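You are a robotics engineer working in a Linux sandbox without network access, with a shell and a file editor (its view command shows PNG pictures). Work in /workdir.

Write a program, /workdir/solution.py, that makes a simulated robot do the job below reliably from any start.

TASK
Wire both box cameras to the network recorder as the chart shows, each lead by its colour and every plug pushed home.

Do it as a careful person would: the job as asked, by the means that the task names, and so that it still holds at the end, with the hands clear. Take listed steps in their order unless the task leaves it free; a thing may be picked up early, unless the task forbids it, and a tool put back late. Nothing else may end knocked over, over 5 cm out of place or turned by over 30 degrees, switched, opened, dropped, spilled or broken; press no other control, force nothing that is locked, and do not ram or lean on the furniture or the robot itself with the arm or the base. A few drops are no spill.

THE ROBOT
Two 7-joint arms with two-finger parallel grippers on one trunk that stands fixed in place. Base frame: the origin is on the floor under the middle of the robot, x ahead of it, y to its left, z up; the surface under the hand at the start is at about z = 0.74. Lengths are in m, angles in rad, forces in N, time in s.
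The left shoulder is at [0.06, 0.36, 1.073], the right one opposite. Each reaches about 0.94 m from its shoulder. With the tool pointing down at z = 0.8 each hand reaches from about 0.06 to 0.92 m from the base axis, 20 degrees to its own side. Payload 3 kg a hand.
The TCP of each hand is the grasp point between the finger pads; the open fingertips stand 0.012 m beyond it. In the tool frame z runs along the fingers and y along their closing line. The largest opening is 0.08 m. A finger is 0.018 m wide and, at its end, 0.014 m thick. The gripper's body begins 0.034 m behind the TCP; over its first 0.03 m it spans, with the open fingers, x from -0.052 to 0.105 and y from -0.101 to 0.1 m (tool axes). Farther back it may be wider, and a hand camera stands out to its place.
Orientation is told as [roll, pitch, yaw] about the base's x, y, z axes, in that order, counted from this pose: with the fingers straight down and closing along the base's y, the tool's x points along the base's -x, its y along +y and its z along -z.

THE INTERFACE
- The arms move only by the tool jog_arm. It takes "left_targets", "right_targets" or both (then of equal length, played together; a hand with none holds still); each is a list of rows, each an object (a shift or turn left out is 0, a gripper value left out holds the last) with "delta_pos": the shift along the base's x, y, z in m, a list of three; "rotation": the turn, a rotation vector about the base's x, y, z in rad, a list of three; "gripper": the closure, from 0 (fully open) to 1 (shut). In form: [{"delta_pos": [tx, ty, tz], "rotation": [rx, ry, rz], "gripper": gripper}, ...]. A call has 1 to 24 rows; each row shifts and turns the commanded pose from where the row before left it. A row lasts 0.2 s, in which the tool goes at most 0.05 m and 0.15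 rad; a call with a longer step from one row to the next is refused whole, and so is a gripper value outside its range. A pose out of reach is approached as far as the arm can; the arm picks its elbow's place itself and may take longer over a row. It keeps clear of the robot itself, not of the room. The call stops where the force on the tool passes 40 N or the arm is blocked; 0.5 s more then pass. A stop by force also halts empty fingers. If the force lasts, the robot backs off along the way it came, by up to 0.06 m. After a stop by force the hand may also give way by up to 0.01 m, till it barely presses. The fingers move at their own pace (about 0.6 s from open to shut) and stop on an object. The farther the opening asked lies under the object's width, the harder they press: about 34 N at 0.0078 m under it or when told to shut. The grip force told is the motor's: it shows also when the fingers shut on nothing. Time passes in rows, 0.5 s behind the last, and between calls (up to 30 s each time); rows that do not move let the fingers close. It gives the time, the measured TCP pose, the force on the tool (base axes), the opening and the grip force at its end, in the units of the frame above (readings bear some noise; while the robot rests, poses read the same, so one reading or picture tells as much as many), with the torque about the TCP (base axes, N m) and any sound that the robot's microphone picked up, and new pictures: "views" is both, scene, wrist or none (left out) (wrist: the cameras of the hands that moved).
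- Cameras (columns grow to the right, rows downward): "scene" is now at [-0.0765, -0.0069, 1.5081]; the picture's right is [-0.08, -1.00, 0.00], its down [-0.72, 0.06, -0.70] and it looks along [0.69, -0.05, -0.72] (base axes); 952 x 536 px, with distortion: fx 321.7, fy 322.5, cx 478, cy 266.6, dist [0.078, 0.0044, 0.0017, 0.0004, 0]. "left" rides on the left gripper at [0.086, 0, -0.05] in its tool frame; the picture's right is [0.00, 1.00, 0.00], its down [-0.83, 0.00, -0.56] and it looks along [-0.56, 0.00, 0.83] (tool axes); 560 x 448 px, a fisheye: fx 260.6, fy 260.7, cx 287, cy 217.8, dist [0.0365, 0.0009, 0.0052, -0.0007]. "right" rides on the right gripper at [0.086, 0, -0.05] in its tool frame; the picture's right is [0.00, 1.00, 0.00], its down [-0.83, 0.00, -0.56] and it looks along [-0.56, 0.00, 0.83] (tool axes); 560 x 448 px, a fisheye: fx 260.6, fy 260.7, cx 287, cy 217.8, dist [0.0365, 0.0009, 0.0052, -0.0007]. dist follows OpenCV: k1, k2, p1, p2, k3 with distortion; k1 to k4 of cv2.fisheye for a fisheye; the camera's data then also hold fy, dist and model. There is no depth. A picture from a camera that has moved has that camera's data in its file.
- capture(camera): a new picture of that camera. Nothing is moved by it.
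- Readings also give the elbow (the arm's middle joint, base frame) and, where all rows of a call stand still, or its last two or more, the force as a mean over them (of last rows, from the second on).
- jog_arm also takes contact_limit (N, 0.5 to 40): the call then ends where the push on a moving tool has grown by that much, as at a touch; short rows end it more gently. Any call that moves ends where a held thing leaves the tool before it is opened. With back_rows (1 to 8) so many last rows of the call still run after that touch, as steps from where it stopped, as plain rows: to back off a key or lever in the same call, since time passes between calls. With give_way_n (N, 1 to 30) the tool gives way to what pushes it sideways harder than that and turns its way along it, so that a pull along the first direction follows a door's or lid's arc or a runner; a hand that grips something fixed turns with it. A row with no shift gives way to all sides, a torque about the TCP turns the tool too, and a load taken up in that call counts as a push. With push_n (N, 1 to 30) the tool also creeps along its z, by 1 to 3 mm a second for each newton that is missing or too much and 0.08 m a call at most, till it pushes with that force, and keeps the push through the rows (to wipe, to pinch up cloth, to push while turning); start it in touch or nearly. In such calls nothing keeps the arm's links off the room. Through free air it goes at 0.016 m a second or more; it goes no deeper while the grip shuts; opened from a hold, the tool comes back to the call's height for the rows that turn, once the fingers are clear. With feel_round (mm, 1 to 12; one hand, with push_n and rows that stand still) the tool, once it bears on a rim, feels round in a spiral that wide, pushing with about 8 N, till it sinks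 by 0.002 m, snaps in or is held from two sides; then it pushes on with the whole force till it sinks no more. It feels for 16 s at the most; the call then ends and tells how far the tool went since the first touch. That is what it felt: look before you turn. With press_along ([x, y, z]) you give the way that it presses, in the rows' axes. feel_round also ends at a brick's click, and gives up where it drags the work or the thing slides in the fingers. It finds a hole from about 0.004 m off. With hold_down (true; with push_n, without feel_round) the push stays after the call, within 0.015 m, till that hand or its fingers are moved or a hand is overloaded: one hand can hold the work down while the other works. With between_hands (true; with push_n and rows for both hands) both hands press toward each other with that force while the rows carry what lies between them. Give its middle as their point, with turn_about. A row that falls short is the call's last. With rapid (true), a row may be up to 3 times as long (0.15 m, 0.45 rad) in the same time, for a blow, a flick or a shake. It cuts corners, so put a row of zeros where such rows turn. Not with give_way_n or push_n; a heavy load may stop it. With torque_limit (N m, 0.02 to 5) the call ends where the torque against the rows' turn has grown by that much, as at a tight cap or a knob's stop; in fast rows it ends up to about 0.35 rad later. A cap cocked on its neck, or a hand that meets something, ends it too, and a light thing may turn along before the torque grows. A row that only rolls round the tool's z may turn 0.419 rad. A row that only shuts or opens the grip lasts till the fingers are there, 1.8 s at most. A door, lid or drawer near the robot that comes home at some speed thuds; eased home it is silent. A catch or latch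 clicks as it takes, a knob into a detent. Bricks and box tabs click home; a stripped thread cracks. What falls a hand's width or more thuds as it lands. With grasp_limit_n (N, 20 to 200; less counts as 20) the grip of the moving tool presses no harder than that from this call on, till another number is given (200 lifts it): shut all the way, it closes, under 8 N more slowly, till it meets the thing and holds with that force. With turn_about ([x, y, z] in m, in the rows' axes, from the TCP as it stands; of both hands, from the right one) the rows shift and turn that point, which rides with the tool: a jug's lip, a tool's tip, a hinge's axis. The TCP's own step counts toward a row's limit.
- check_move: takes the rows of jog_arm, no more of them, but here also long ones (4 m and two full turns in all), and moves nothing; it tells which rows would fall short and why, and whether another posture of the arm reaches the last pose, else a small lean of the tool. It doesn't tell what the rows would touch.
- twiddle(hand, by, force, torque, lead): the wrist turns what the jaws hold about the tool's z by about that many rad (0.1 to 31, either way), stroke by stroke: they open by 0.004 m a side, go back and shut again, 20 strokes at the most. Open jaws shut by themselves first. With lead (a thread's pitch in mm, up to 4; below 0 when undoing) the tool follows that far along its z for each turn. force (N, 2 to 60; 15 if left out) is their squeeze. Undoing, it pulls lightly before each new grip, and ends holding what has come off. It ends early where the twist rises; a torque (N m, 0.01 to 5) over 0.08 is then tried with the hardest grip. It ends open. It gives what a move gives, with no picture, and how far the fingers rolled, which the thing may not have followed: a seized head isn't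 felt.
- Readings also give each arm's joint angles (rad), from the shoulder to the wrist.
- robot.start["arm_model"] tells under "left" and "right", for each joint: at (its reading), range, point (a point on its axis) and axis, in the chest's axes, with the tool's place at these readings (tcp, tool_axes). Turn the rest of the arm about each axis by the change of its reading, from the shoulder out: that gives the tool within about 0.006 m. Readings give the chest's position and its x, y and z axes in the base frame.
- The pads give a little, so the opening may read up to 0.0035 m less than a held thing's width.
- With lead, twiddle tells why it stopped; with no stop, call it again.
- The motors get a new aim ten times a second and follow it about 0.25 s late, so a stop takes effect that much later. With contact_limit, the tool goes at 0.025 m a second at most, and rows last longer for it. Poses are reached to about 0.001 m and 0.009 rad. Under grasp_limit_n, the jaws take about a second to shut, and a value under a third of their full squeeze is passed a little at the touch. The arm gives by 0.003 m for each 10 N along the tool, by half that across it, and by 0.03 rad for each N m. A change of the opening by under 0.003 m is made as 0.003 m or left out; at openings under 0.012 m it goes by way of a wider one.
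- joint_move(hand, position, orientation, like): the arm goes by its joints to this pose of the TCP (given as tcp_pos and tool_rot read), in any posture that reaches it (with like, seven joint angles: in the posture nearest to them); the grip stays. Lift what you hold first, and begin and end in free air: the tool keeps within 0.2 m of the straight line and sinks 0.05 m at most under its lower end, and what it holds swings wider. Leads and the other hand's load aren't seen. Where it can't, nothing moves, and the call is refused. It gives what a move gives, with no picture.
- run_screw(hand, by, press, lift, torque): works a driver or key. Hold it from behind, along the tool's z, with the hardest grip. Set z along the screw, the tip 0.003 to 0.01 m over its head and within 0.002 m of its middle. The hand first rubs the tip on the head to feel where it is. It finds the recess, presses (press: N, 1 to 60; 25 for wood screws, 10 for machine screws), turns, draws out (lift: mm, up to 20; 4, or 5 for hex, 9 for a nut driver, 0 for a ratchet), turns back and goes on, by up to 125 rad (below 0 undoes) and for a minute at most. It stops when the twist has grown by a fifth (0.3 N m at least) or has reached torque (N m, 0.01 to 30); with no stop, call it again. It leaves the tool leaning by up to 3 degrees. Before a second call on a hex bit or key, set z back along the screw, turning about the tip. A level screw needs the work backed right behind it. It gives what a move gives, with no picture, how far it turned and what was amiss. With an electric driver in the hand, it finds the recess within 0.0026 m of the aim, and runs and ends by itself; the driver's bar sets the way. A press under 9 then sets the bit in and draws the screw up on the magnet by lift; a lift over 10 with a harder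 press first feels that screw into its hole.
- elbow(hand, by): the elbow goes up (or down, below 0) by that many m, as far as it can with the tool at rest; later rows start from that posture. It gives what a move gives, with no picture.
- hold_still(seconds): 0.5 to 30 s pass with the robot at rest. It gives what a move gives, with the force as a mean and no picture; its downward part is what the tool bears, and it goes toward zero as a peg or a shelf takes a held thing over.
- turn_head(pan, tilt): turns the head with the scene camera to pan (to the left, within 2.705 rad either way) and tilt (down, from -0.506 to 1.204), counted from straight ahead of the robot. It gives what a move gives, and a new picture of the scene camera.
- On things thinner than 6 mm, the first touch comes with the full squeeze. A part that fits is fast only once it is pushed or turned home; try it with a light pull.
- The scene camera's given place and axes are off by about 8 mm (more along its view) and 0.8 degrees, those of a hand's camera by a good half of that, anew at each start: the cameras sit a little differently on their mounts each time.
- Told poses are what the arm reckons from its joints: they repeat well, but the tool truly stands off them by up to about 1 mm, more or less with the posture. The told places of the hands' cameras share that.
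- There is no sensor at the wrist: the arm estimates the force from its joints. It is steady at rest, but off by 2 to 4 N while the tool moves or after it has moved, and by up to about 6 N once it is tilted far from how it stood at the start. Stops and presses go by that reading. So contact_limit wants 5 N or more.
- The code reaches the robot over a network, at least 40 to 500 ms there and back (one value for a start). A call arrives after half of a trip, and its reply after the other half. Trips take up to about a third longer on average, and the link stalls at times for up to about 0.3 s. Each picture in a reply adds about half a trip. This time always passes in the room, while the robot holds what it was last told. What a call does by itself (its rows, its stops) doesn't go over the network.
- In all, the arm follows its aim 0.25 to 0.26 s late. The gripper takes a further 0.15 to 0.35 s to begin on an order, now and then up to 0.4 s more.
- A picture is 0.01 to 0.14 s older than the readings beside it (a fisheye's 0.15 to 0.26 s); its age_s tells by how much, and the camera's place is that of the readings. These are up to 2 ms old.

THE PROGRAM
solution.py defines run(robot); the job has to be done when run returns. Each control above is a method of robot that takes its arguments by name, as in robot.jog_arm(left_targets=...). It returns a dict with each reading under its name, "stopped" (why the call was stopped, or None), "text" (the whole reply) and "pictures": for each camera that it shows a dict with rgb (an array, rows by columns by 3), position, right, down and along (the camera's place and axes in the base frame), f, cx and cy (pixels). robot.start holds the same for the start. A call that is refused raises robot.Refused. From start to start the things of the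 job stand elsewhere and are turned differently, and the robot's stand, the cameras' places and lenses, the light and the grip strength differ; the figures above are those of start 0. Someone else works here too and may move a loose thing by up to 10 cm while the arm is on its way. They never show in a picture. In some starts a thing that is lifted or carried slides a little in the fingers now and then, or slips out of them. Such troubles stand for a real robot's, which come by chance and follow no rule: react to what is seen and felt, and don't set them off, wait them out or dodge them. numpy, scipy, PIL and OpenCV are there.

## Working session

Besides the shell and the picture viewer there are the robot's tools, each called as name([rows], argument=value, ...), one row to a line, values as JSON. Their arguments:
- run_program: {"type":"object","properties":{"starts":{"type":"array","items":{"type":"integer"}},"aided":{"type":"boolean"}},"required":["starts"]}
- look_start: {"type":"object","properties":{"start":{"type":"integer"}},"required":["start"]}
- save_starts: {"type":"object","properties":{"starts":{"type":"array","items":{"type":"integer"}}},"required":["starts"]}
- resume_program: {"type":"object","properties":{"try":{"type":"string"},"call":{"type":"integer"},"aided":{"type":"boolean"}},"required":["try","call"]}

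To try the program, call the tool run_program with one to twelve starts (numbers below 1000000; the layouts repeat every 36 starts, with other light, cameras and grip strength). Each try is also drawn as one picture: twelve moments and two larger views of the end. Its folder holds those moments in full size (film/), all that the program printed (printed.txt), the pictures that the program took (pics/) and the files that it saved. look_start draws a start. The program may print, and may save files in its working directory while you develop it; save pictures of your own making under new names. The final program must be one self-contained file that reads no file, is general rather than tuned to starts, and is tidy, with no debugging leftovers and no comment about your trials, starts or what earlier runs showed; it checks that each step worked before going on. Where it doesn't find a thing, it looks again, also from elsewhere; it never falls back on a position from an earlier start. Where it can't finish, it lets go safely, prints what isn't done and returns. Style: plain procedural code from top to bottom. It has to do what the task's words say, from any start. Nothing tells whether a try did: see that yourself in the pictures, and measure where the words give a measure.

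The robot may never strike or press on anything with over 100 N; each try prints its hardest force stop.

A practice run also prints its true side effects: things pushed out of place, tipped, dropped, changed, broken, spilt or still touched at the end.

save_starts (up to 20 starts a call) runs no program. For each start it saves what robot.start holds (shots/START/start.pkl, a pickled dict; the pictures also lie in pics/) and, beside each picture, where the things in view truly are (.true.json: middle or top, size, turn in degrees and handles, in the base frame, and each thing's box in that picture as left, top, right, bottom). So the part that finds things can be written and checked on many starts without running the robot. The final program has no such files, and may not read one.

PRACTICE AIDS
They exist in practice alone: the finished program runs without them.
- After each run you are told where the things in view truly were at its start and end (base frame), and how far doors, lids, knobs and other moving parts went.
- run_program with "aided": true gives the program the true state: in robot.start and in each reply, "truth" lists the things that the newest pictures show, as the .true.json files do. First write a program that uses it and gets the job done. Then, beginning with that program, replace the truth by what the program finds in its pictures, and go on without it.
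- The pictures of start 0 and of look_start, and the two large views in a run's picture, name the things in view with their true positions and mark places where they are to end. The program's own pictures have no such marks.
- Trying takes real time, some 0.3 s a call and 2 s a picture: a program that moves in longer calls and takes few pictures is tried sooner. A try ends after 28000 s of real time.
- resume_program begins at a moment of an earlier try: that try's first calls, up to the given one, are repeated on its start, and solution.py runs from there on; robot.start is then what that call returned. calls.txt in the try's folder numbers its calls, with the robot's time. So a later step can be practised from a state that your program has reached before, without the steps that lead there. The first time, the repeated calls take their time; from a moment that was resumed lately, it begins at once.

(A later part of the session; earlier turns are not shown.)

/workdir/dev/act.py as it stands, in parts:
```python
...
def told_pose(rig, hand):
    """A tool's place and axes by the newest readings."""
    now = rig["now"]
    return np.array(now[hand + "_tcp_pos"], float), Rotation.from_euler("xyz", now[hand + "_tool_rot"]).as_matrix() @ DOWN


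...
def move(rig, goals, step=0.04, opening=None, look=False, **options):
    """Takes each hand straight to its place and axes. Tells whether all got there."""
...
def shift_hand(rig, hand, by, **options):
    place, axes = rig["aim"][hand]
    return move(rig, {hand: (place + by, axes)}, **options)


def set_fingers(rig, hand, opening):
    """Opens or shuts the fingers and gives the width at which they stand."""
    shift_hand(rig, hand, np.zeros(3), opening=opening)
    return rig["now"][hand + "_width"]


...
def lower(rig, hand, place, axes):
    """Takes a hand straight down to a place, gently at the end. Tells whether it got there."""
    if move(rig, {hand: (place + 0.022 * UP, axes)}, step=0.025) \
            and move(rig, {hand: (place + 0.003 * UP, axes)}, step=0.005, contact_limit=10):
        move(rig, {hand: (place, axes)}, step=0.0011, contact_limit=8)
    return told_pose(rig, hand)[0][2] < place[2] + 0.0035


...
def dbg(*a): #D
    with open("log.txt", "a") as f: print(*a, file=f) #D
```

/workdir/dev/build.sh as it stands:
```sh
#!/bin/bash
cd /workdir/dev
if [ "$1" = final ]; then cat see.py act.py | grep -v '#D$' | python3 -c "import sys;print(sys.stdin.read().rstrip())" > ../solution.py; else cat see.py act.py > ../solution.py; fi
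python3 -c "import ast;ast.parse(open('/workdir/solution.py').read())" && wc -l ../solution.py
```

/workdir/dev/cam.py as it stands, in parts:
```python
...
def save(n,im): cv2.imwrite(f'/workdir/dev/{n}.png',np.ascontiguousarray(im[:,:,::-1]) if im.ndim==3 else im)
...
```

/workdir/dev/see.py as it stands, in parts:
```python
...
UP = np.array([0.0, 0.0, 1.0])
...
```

```bash
cd /workdir/runs/031_start551994; python3 - <<'E'
from PIL import Image
import numpy as np
ims=[np.array(Image.open(f'pics/{n}_left.png').convert('RGB')) for n in (194,205,215,226)]
ims=[np.array(Image.fromarray(i[130:430,130:440]).resize((620,600),Image.LANCZOS)) for i in ims]
Image.fromarray(np.vstack([np.hstack(ims[:2]),np.hstack(ims[2:])])).save('/workdir/dev/t.png')
E
ls pics | tail -40 | tr '\n' ' '
```

```text
151_left.json 151_left.png 151_right.json 151_right.png 153_right.json 153_right.png 170_left.json 170_left.png 170_right.json 170_right.png 172_right.json 172_right.png 182_right.json 182_right.png 191_left.json 191_left.png 191_right.json 191_right.png 194_left.json 194_left.png 205_left.json 205_left.png 212_left.json 212_left.png 212_right.json 212_right.png 215_left.json 215_left.png 226_left.json 226_left.png 234_left.json 234_left.png 234_right.json 234_right.png 235_left.json 235_left.png 238_right.json 238_right.png 239_right.json 239_right.png 
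```

View /workdir/dev/t.png

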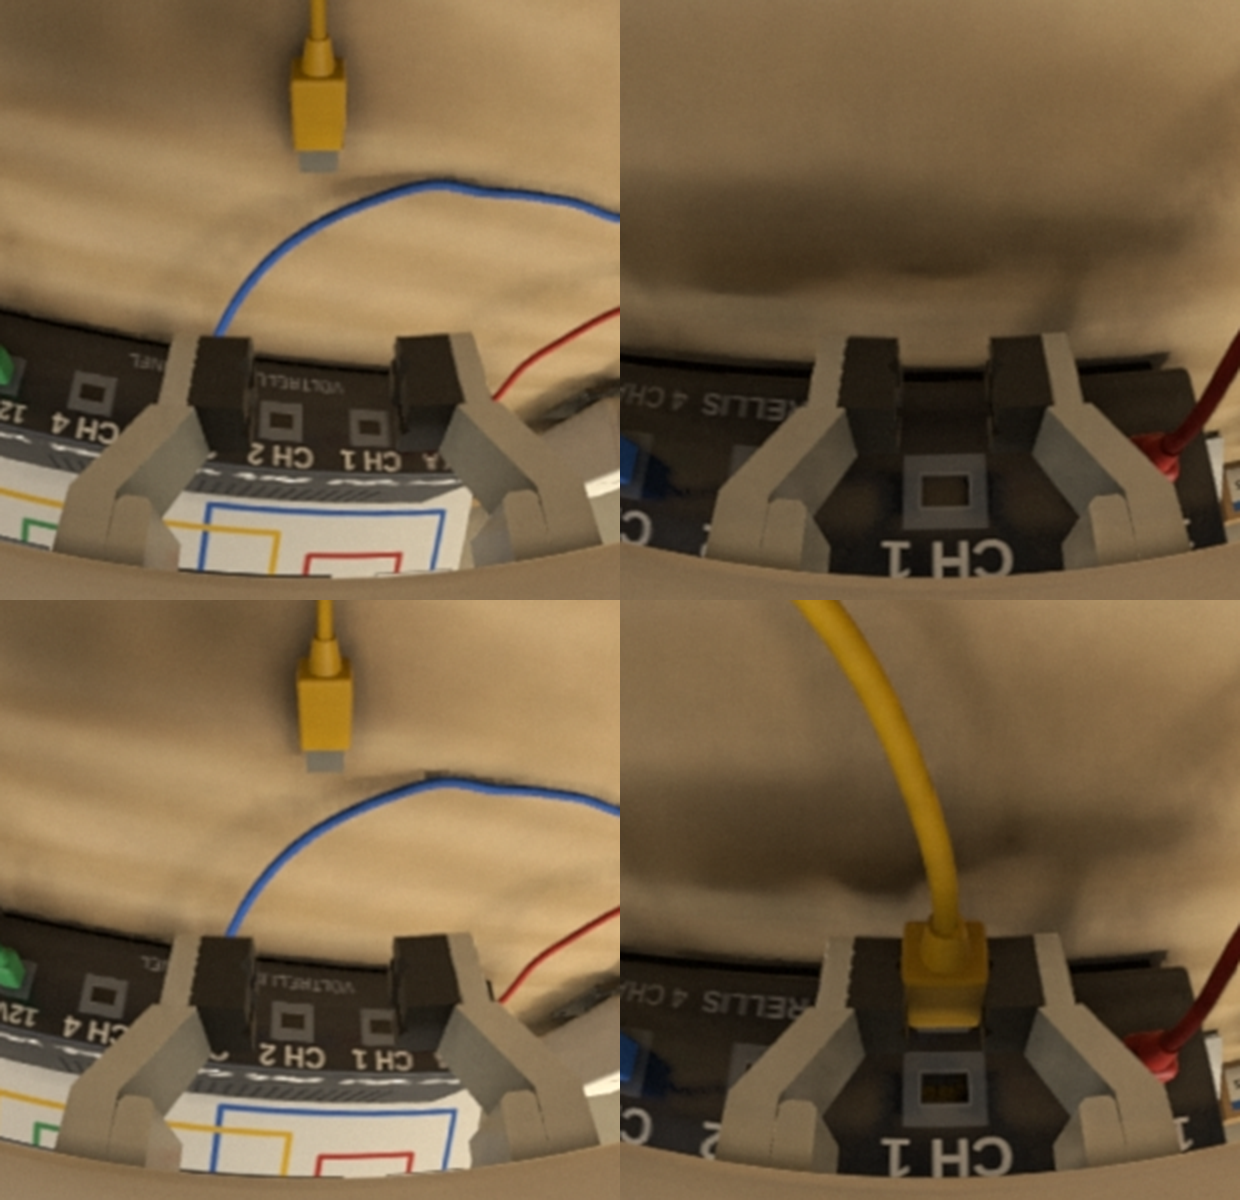

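```bash
cd /workdir; cat > solution.py <<'E'
def run(robot):
    s = robot.start
    print(s["stopped"], s.get("heard"))
    print(s["text"][:1500])
    r = robot.capture(camera="left")
E
```

```text
(no output)
```

resume_program(try="031_start551994", call=164)

```text
start 551994: the program ran to its end; ended at 328 s after 1 calls; force stops 1, the hardest at 40 N; side effects: none; picture: runs/033_start551994/film.png
truly, at the start (base frame, m): blue network lead middle [0.547, 0.169, 0.742]; blue network plug middle [0.665, 0.319, 0.746], turned -86.0 degrees; blue network plug middle [0.682, 0.035, 0.746], turned -87.0 degrees; red power lead middle [0.556, 0.163, 0.743]; red power plug middle [0.653, 0.219, 0.746], turned -104.0 degrees; red power plug middle [0.616, 0.068, 0.746], turned -104.0 degrees; yellow network lead middle [0.488, -0.127, 0.742]; yellow network plug middle [0.546, -0.309, 0.746], turned -114.0 degrees; yellow network plug middle [0.662, -0.048, 0.746], turned -114.0 degrees; green power lead middle [0.59, -0.192, 0.743]; green power plug middle [0.647, -0.289, 0.746], turned -106.0 degrees; green power plug middle [0.689, -0.14, 0.746], turned -106.0 degrees
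truly, at the end (base frame, m): blue network lead middle [0.651, 0.112, 0.754]; blue network plug middle [0.767, 0.282, 0.78], turned -90.0 degrees; blue network plug middle [0.766, -0.064, 0.78], turned -90.0 degrees; red power lead middle [0.685, 0.163, 0.769]; red power plug middle [0.765, 0.24, 0.78], turned -90.0 degrees; red power plug middle [0.765, 0.086, 0.78], turned -90.0 degrees; yellow network lead middle [0.573, -0.225, 0.748]; yellow network plug middle [0.766, -0.36, 0.78], turned -90.0 degrees; yellow network plug middle [0.599, -0.046, 0.746], turned -74.0 degrees; green power lead middle [0.685, -0.241, 0.767]; green power plug middle [0.765, -0.318, 0.779], turned -90.0 degrees; green power plug middle [0.765, -0.164, 0.78], turned -90.0 degrees; sensor block middle [0.588, -0.519, 0.75], turned -98.0 degrees; sensor cradle middle [0.678, -0.519, 0.749], turned -80.0 degrees; camera board middle [0.778, -0.524, 0.756], turned -90.0 degrees; dome base middle [0.64, -0.648, 0.756], turned -65.0 degrees
stopped in row 1 (left hand): the force on the tool passed its limit at 40 N (the readings are from after the stop); the commanded pose is now the measured one None
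time: 327.2
left_tcp_pos: [0.594, -0.0474, 0.7539]
left_tool_rot: [-0.002, -0.204, 0.288]
left_contact_force: [-1.2, -0.9, 1.1]
left_mean force: [-1.69, 0.41, 5.44]
left_moment: [-0.04, 0.02, 0.06]
left_width: 0.0142
left_grasp_force: 43.1
left_joint angles: [0.756, 0.817, -0.096, 1.763, -0.222, 0.457, 1.176]
left_elbow: [0.274, 0.169, 1.229]
right_tcp_pos: [0.5504, -0.4065, 0.9789]
right_tool_rot: [0.005, -0.001, 0.002]
right_contact_force: [0.1, 1.1, 1.2]
right_mean force: [0.4, 1.2, 1.18]
right_moment: [-0.22, 0.01, -0.02]
right_width: 0.0796
right_grasp_force: 0.0
right_joint angles: [-0.445, -0.042, 0.347, 2.374, 0.026, 0.806, -0.115]
right_elbow: [0.1298, -0.362, 1.3922]
left joints allow a turn about the tool's z of: [5.236, -1.571]
chest position: [0.0, 0.0001, 1.073]
chest axes: [[1.0, 0.0, 0.0], [0.0, 1.0, 0.0], [0.0, 0.0, 1.0]]
head pan, tilt: [0.101, 0.866]
stops so far: 1, the hardest at 40 N
stopped in row 1 (left hand): the force on the tool passed its limit at 40 N (the readings are from after the stop); the commanded pose is now the measured one
```

resume_program(try="031_start551994", call=165)

```text
start 551994: the program ran to its end; ended at 329 s after 1 calls; force stops 1, the hardest at 40 N; side effects: none; picture: runs/034_start551994/film.png
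truly, at the start (base frame, m): blue network lead middle [0.547, 0.169, 0.742]; blue network plug middle [0.665, 0.319, 0.746], turned -86.0 degrees; blue network plug middle [0.682, 0.035, 0.746], turned -87.0 degrees; red power lead middle [0.556, 0.163, 0.743]; red power plug middle [0.653, 0.219, 0.746], turned -104.0 degrees; red power plug middle [0.616, 0.068, 0.746], turned -104.0 degrees; yellow network lead middle [0.488, -0.127, 0.742]; yellow network plug middle [0.546, -0.309, 0.746], turned -114.0 degrees; yellow network plug middle [0.662, -0.048, 0.746], turned -114.0 degrees; green power lead middle [0.59, -0.192, 0.743]; green power plug middle [0.647, -0.289, 0.746], turned -106.0 degrees; green power plug middle [0.689, -0.14, 0.746], turned -106.0 degrees
truly, at the end (base frame, m): blue network lead middle [0.651, 0.112, 0.754]; blue network plug middle [0.767, 0.282, 0.78], turned -90.0 degrees; blue network plug middle [0.766, -0.064, 0.78], turned -90.0 degrees; red power lead middle [0.685, 0.163, 0.769]; red power plug middle [0.765, 0.24, 0.78], turned -90.0 degrees; red power plug middle [0.765, 0.086, 0.78], turned -90.0 degrees; yellow network lead middle [0.573, -0.225, 0.748]; yellow network plug middle [0.766, -0.36, 0.78], turned -90.0 degrees; yellow network plug middle [0.599, -0.046, 0.746], turned -74.0 degrees; green power lead middle [0.685, -0.241, 0.767]; green power plug middle [0.765, -0.318, 0.779], turned -90.0 degrees; green power plug middle [0.765, -0.164, 0.78], turned -90.0 degrees; sensor block middle [0.588, -0.519, 0.75], turned -98.0 degrees; sensor cradle middle [0.678, -0.519, 0.749], turned -80.0 degrees; camera board middle [0.778, -0.524, 0.756], turned -90.0 degrees; dome base middle [0.64, -0.648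, 0.756], turned -65.0 degrees
None None
time: 328.9
left_tcp_pos: [0.5911, -0.0487, 0.7659]
left_tool_rot: [0.0, -0.202, 0.288]
left_contact_force: [-0.6, -0.3, -1.8]
left_moment: [0.02, -0.14, -0.04]
left_width: 0.0172
left_grasp_force: 0.0
left_joint angles: [0.761, 0.787, -0.096, 1.78, -0.222, 0.473, 1.176]
left_elbow: [0.2702, 0.172, 1.238]
right_tcp_pos: [0.5505, -0.4064, 0.9789]
right_tool_rot: [0.005, 0.0, 0.002]
right_contact_force: [0.3, 1.1, 0.9]
right_moment: [-0.21, 0.03, -0.04]
right_width: 0.0796
right_grasp_force: 0.0
right_joint angles: [-0.445, -0.04, 0.347, 2.374, 0.026, 0.806, -0.115]
right_elbow: [0.1299, -0.3618, 1.3921]
left joints allow a turn about the tool's z of: [5.236, -1.571]
chest position: [0.0, 0.0001, 1.073]
chest axes: [[1.0, 0.0, 0.0], [0.0, 1.0, 0.0], [0.0, 0.0, 1.0]]
head pan, tilt: [0.101, 0.866]
stops so far: 1, the hardest at 40 N
```

```bash
cd /workdir; cp dev/final_031.py solution.py; ls -d runs/03[3-9]*
```

```text
runs/033_start551994
runs/034_start551994
```

```bash
cd /workdir; cat > solution.py <<'E'
def show(tag, s):
    print(tag, s["time"], s["stopped"], s["left_tcp_pos"], s["left_tool_rot"], s["left_contact_force"], s["left_moment"], s["left_width"], s["left_grasp_force"])
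def run(robot):
    show("start", robot.start)
    robot.capture(camera="left")
    show("rest", robot.hold_still(seconds=0.5))
    for w in (0.023, 0.019, 0.016, 0.0):
        show(w, robot.jog_arm(left_targets=[{"gripper": 1 - w / 0.08}]))
    show("rest", robot.hold_still(seconds=0.5))
E
```

```text
(no output)
```

resume_program(try="031_start551994", call=163)

```text
start 551994: the program ran to its end; ended at 334 s after 7 calls; force stops 0; side effects: soak yellow lead b is still touched; picture: runs/035_start551994/film.png
truly, at the start (base frame, m): blue network lead middle [0.547, 0.169, 0.742]; blue network plug middle [0.665, 0.319, 0.746], turned -86.0 degrees; blue network plug middle [0.682, 0.035, 0.746], turned -87.0 degrees; red power lead middle [0.556, 0.163, 0.743]; red power plug middle [0.653, 0.219, 0.746], turned -104.0 degrees; red power plug middle [0.616, 0.068, 0.746], turned -104.0 degrees; yellow network lead middle [0.488, -0.127, 0.742]; yellow network plug middle [0.546, -0.309, 0.746], turned -114.0 degrees; yellow network plug middle [0.662, -0.048, 0.746], turned -114.0 degrees; green power lead middle [0.59, -0.192, 0.743]; green power plug middle [0.647, -0.289, 0.746], turned -106.0 degrees; green power plug middle [0.689, -0.14, 0.746], turned -106.0 degrees
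truly, at the end (base frame, m): blue network lead middle [0.651, 0.112, 0.754]; blue network plug middle [0.767, 0.282, 0.78], turned -90.0 degrees; blue network plug middle [0.766, -0.064, 0.78], turned -90.0 degrees; red power lead middle [0.685, 0.163, 0.769]; red power plug middle [0.765, 0.24, 0.78], turned -90.0 degrees; red power plug middle [0.765, 0.086, 0.78], turned -90.0 degrees; yellow network lead middle [0.573, -0.225, 0.748]; yellow network plug middle [0.767, -0.36, 0.78], turned -90.0 degrees; yellow network plug middle [0.599, -0.045, 0.747], turned -73.0 degrees; green power lead middle [0.685, -0.241, 0.767]; green power plug middle [0.765, -0.318, 0.779], turned -90.0 degrees; green power plug middle [0.765, -0.164, 0.78], turned -90.0 degrees; sensor block middle [0.588, -0.519, 0.75], turned -98.0 degrees; sensor cradle middle [0.678, -0.519, 0.749], turned -80.0 degrees; camera board middle [0.778, -0.524, 0.756], turned -90.0 degrees; dome base middle [0.64, -0.648, 0.756], turned -65.0 degrees
start 326.0 None [0.5938, -0.0479, 0.7539] [-0.003, -0.204, 0.288] [-1.2, 0.0, 3.5] [0.01, 0.2, 0.12] 0.0275 0.3
rest 327.6 None [0.5938, -0.0479, 0.7539] [-0.002, -0.204, 0.288] [-0.8, -0.2, 4.0] [0.02, 0.2, 0.12] 0.0274 0.0
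0.023 328.9 None [0.5938, -0.0477, 0.7539] [-0.002, -0.204, 0.288] [-0.9, 0.4, 4.5] [0.0, 0.14, 0.12] 0.0235 0.5
0.019 330.1 None [0.5937, -0.0477, 0.7538] [0.0, -0.204, 0.288] [-1.0, 0.1, 4.4] [-0.01, 0.1, 0.1] 0.0197 1.4
0.016 331.6 None [0.5937, -0.0476, 0.7539] [-0.002, -0.211, 0.288] [-1.2, 0.6, 4.4] [-0.06, 0.05, 0.03] 0.0157 0.6
0.0 332.7 None [0.5936, -0.047, 0.7539] [-0.003, -0.21, 0.288] [-1.4, 2.0, 4.3] [0.0, 0.09, 0.01] 0.0142 42.9
rest 333.9 None [0.5936, -0.047, 0.7539] [-0.003, -0.21, 0.288] [-1.4, 2.0, 4.4] [0.0, 0.1, 0.03] 0.0142 43.4
```

```bash
cd /workdir; cp dev/final_031.py solution.py; grep -h "grasp" runs/032_start551994/log.txt; grep -h " grasp" runs/02[4-7]_start*/log.txt | head -30
```

```text
    grasp [ 0.6852 -0.1392  0.7549] [ 0.   -0.2  -0.28] 0.0121 44.0
    grasp [ 0.643  -0.2886  0.7549] [ 0.01 -0.21 -0.26] 0.012 43.1
    grasp [0.6119 0.0691 0.7549] [ 0.   -0.2  -0.24] 0.0122 43.1
    grasp [0.6516 0.2183 0.7549] [-0.   -0.2   0.21] 0.0122 42.4
    grasp [0.6585 0.3187 0.7549] [ 0.   -0.2   0.06] 0.0141 42.8
    grasp [ 0.5418 -0.3069  0.7549] [-0.   -0.2  -0.43] 0.0142 43.7
    grasp [ 0.6586 -0.0489  0.7549] [ 0.   -0.21 -0.06] 0.0142 43.0
    grasp [0.6775 0.0345 0.7549] [ 0.   -0.21  0.06] 0.0142 43.3
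    grasp [ 0.5935 -0.0467  0.7549] [ 0.   -0.2   0.29] 0.0142 42.5
    grasp [0.6325 0.2186 0.7549] [ 0.   -0.2  -0.32] 0.012 43.3
    grasp [0.6828 0.3641 0.7549] [ 0.   -0.2  -0.08] 0.0123 42.6
    grasp [ 0.6414 -0.0241  0.7549] [ 0.   -0.2   0.54] 0.0123 43.7
    grasp [0.7192 0.0666 0.7549] [-0.   -0.2   0.23] 0.014 43.2
    grasp [0.6012 0.0451 0.7549] [ 0.   -0.21  1.5 ] 0.012 42.9
    grasp [0.58   0.4276 0.7549] [-0.   -0.2   0.34] 0.014 43.4
    grasp [0.6773 0.1607 0.7549] [ 0.   -0.2   0.28] 0.014 43.1
    grasp [ 0.6002 -0.1868  0.7549] [-0.   -0.21 -0.33] 0.014 43.2
    grasp [0.5891 0.1113 0.7549] [-0.01 -0.21  0.25] 0.014 43.1
    grasp [ 0.7016 -0.09    0.7549] [ 0.   -0.2  -0.17] 0.0122 44.4
    grasp [ 0.6769 -0.2441  0.7549] [ 0.   -0.2  -0.08] 0.0122 44.1
    grasp [0.7268 0.1624 0.7549] [ 0.   -0.2  -0.02] 0.0122 43.9
    grasp [ 0.7035 -0.33    0.7549] [ 0.01 -0.22  0.06] 0.0139 44.1
    grasp [ 0.7262 -0.0421  0.7549] [ 0.   -0.2   0.06] 0.0139 43.5
    grasp [0.6533 0.3692 0.7549] [-0.   -0.21 -0.01] 0.0139 43.7
    grasp [0.7115 0.2468 0.7549] [ 0.   -0.2   0.45] 0.0119 44.0
    grasp [0.5518 0.3172 0.7549] [-0.   -0.2  -0.32] 0.0122 44.3
    grasp [0.6495 0.3141 0.7549] [-0.   -0.21  0.47] 0.0139 43.8
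    grasp [0.6332 0.2191 0.7549] [ 0.   -0.2  -0.33] 0.0122 42.1
    grasp [0.6833 0.3648 0.7549] [-0.  -0.2 -0.1] 0.0122 42.3
    grasp [ 0.641  -0.0264  0.7549] [ 0.   -0.2   0.83] 0.0121 41.9
    grasp [0.7102 0.0423 0.7549] [-0.01 -0.21  0.06] 0.0142 41.6
    grasp [0.5747 0.0401 0.7549] [ 0.   -0.21  1.71] 0.012 41.7
    grasp [0.5809 0.4284 0.7549] [-0.01 -0.21  0.34] 0.014 42.0
    grasp [0.677  0.1603 0.7549] [-0.01 -0.2   0.35] 0.014 41.7
    grasp [ 0.5987 -0.1873  0.7549] [ 0.01 -0.21 -0.14] 0.0142 41.7
    grasp [ 0.5356 -0.0079  0.7549] [-0.01 -0.21 -0.16] 0.014 42.1
    grasp [ 0.7013 -0.0894  0.7549] [ 0.   -0.2  -0.16] 0.0123 38.3
    grasp [ 0.6765 -0.2441  0.7549] [ 0.01 -0.2  -0.08] 0.0123 37.6
    grasp [0.7264 0.1614 0.7549] [-0.   -0.2  -0.02] 0.0123 37.6
```

```bash
cd /workdir; cat > solution.py <<'E'
def show(tag, s):
    print(tag, s["time"], s["stopped"], s["left_tcp_pos"], s["left_tool_rot"], s["left_contact_force"], s["left_width"], s["left_grasp_force"])
def run(robot):
    show("start", robot.start)
    show("shut", robot.jog_arm(left_targets=[{"delta_pos": [0, 0, 0], "rotation": [0, 0, 0], "gripper": 1.0}]))
    show("lift", robot.jog_arm(left_targets=[{"delta_pos": [0, 0, 0.006]}] * 3))
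E
cd dev; python3 - <<'E'
a=open('act.py').read()
old='''    """Opens or shuts the fingers and gives the width at which they stand."""
    shift_hand(rig, hand, np.zeros(3), opening=opening)
'''
new='''    """Opens or shuts the fingers, anew where a stop halts them, and gives the width at which they stand."""
    for _ in range(2):
        if shift_hand(rig, hand, np.zeros(3), opening=opening):
            break
'''
assert old in a; a=a.replace(old,new)
old='''        move(rig, {hand: (place, axes)}, step=0.0011, contact_limit=8)
'''
new='''        dbg("    lowering", hand, round((told_pose(rig, hand)[0][2] - place[2]) * 1000, 1), rig["now"][hand + "_contact_force"][2]) #D
        shift_hand(rig, hand, (place[2] - told_pose(rig, hand)[0][2]) * UP, step=0.0011, contact_limit=8)
        dbg("    lowered", hand, round((told_pose(rig, hand)[0][2] - place[2]) * 1000, 1), rig["now"][hand + "_contact_force"][2]) #D
'''
assert old in a; a=a.replace(old,new)
open('act.py','w').write(a)
E
```

```text
(no output)
```

resume_program(try="031_start551994", call=164)

```text
start 551994: the program ran to its end; ended at 330 s after 2 calls; force stops 1, the hardest at 40 N; side effects: soak yellow lead b is still touched; picture: runs/036_start551994/film.png
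truly, at the start (base frame, m): blue network lead middle [0.547, 0.169, 0.742]; blue network plug middle [0.665, 0.319, 0.746], turned -86.0 degrees; blue network plug middle [0.682, 0.035, 0.746], turned -87.0 degrees; red power lead middle [0.556, 0.163, 0.743]; red power plug middle [0.653, 0.219, 0.746], turned -104.0 degrees; red power plug middle [0.616, 0.068, 0.746], turned -104.0 degrees; yellow network lead middle [0.488, -0.127, 0.742]; yellow network plug middle [0.546, -0.309, 0.746], turned -114.0 degrees; yellow network plug middle [0.662, -0.048, 0.746], turned -114.0 degrees; green power lead middle [0.59, -0.192, 0.743]; green power plug middle [0.647, -0.289, 0.746], turned -106.0 degrees; green power plug middle [0.689, -0.14, 0.746], turned -106.0 degrees
truly, at the end (base frame, m): blue network lead middle [0.651, 0.112, 0.754]; blue network plug middle [0.767, 0.282, 0.78], turned -90.0 degrees; blue network plug middle [0.766, -0.064, 0.78], turned -90.0 degrees; red power lead middle [0.685, 0.163, 0.769]; red power plug middle [0.765, 0.24, 0.78], turned -90.0 degrees; red power plug middle [0.765, 0.086, 0.78], turned -90.0 degrees; yellow network lead middle [0.573, -0.226, 0.752]; yellow network plug middle [0.766, -0.36, 0.78], turned -90.0 degrees; yellow network plug middle [0.599, -0.046, 0.765], turned -73.0 degrees; green power lead middle [0.685, -0.241, 0.767]; green power plug middle [0.765, -0.318, 0.779], turned -90.0 degrees; green power plug middle [0.765, -0.164, 0.78], turned -90.0 degrees; sensor block middle [0.588, -0.519, 0.75], turned -98.0 degrees; sensor cradle middle [0.678, -0.519, 0.749], turned -80.0 degrees; camera board middle [0.778, -0.524, 0.756], turned -90.0 degrees; dome base middle [0.64, -0.648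, 0.756], turned -65.0 degrees
start 327.2 stopped in row 1 (left hand): the force on the tool passed its limit at 40 N (the readings are from after the stop); the commanded pose is now the measured one [0.594, -0.0474, 0.7539] [-0.002, -0.204, 0.288] [-1.2, -0.9, 1.1] 0.0142 43.1
shut 328.6 None [0.5939, -0.0482, 0.7539] [0.0, -0.202, 0.288] [-1.3, 0.2, 0.2] 0.0142 43.3
lift 329.9 None [0.5938, -0.0478, 0.7719] [0.0, -0.202, 0.288] [-1.1, -0.1, -1.5] 0.0142 43.3
```

```bash
cd /workdir/dev; ./build.sh
```

```text
1184 ../solution.py
```

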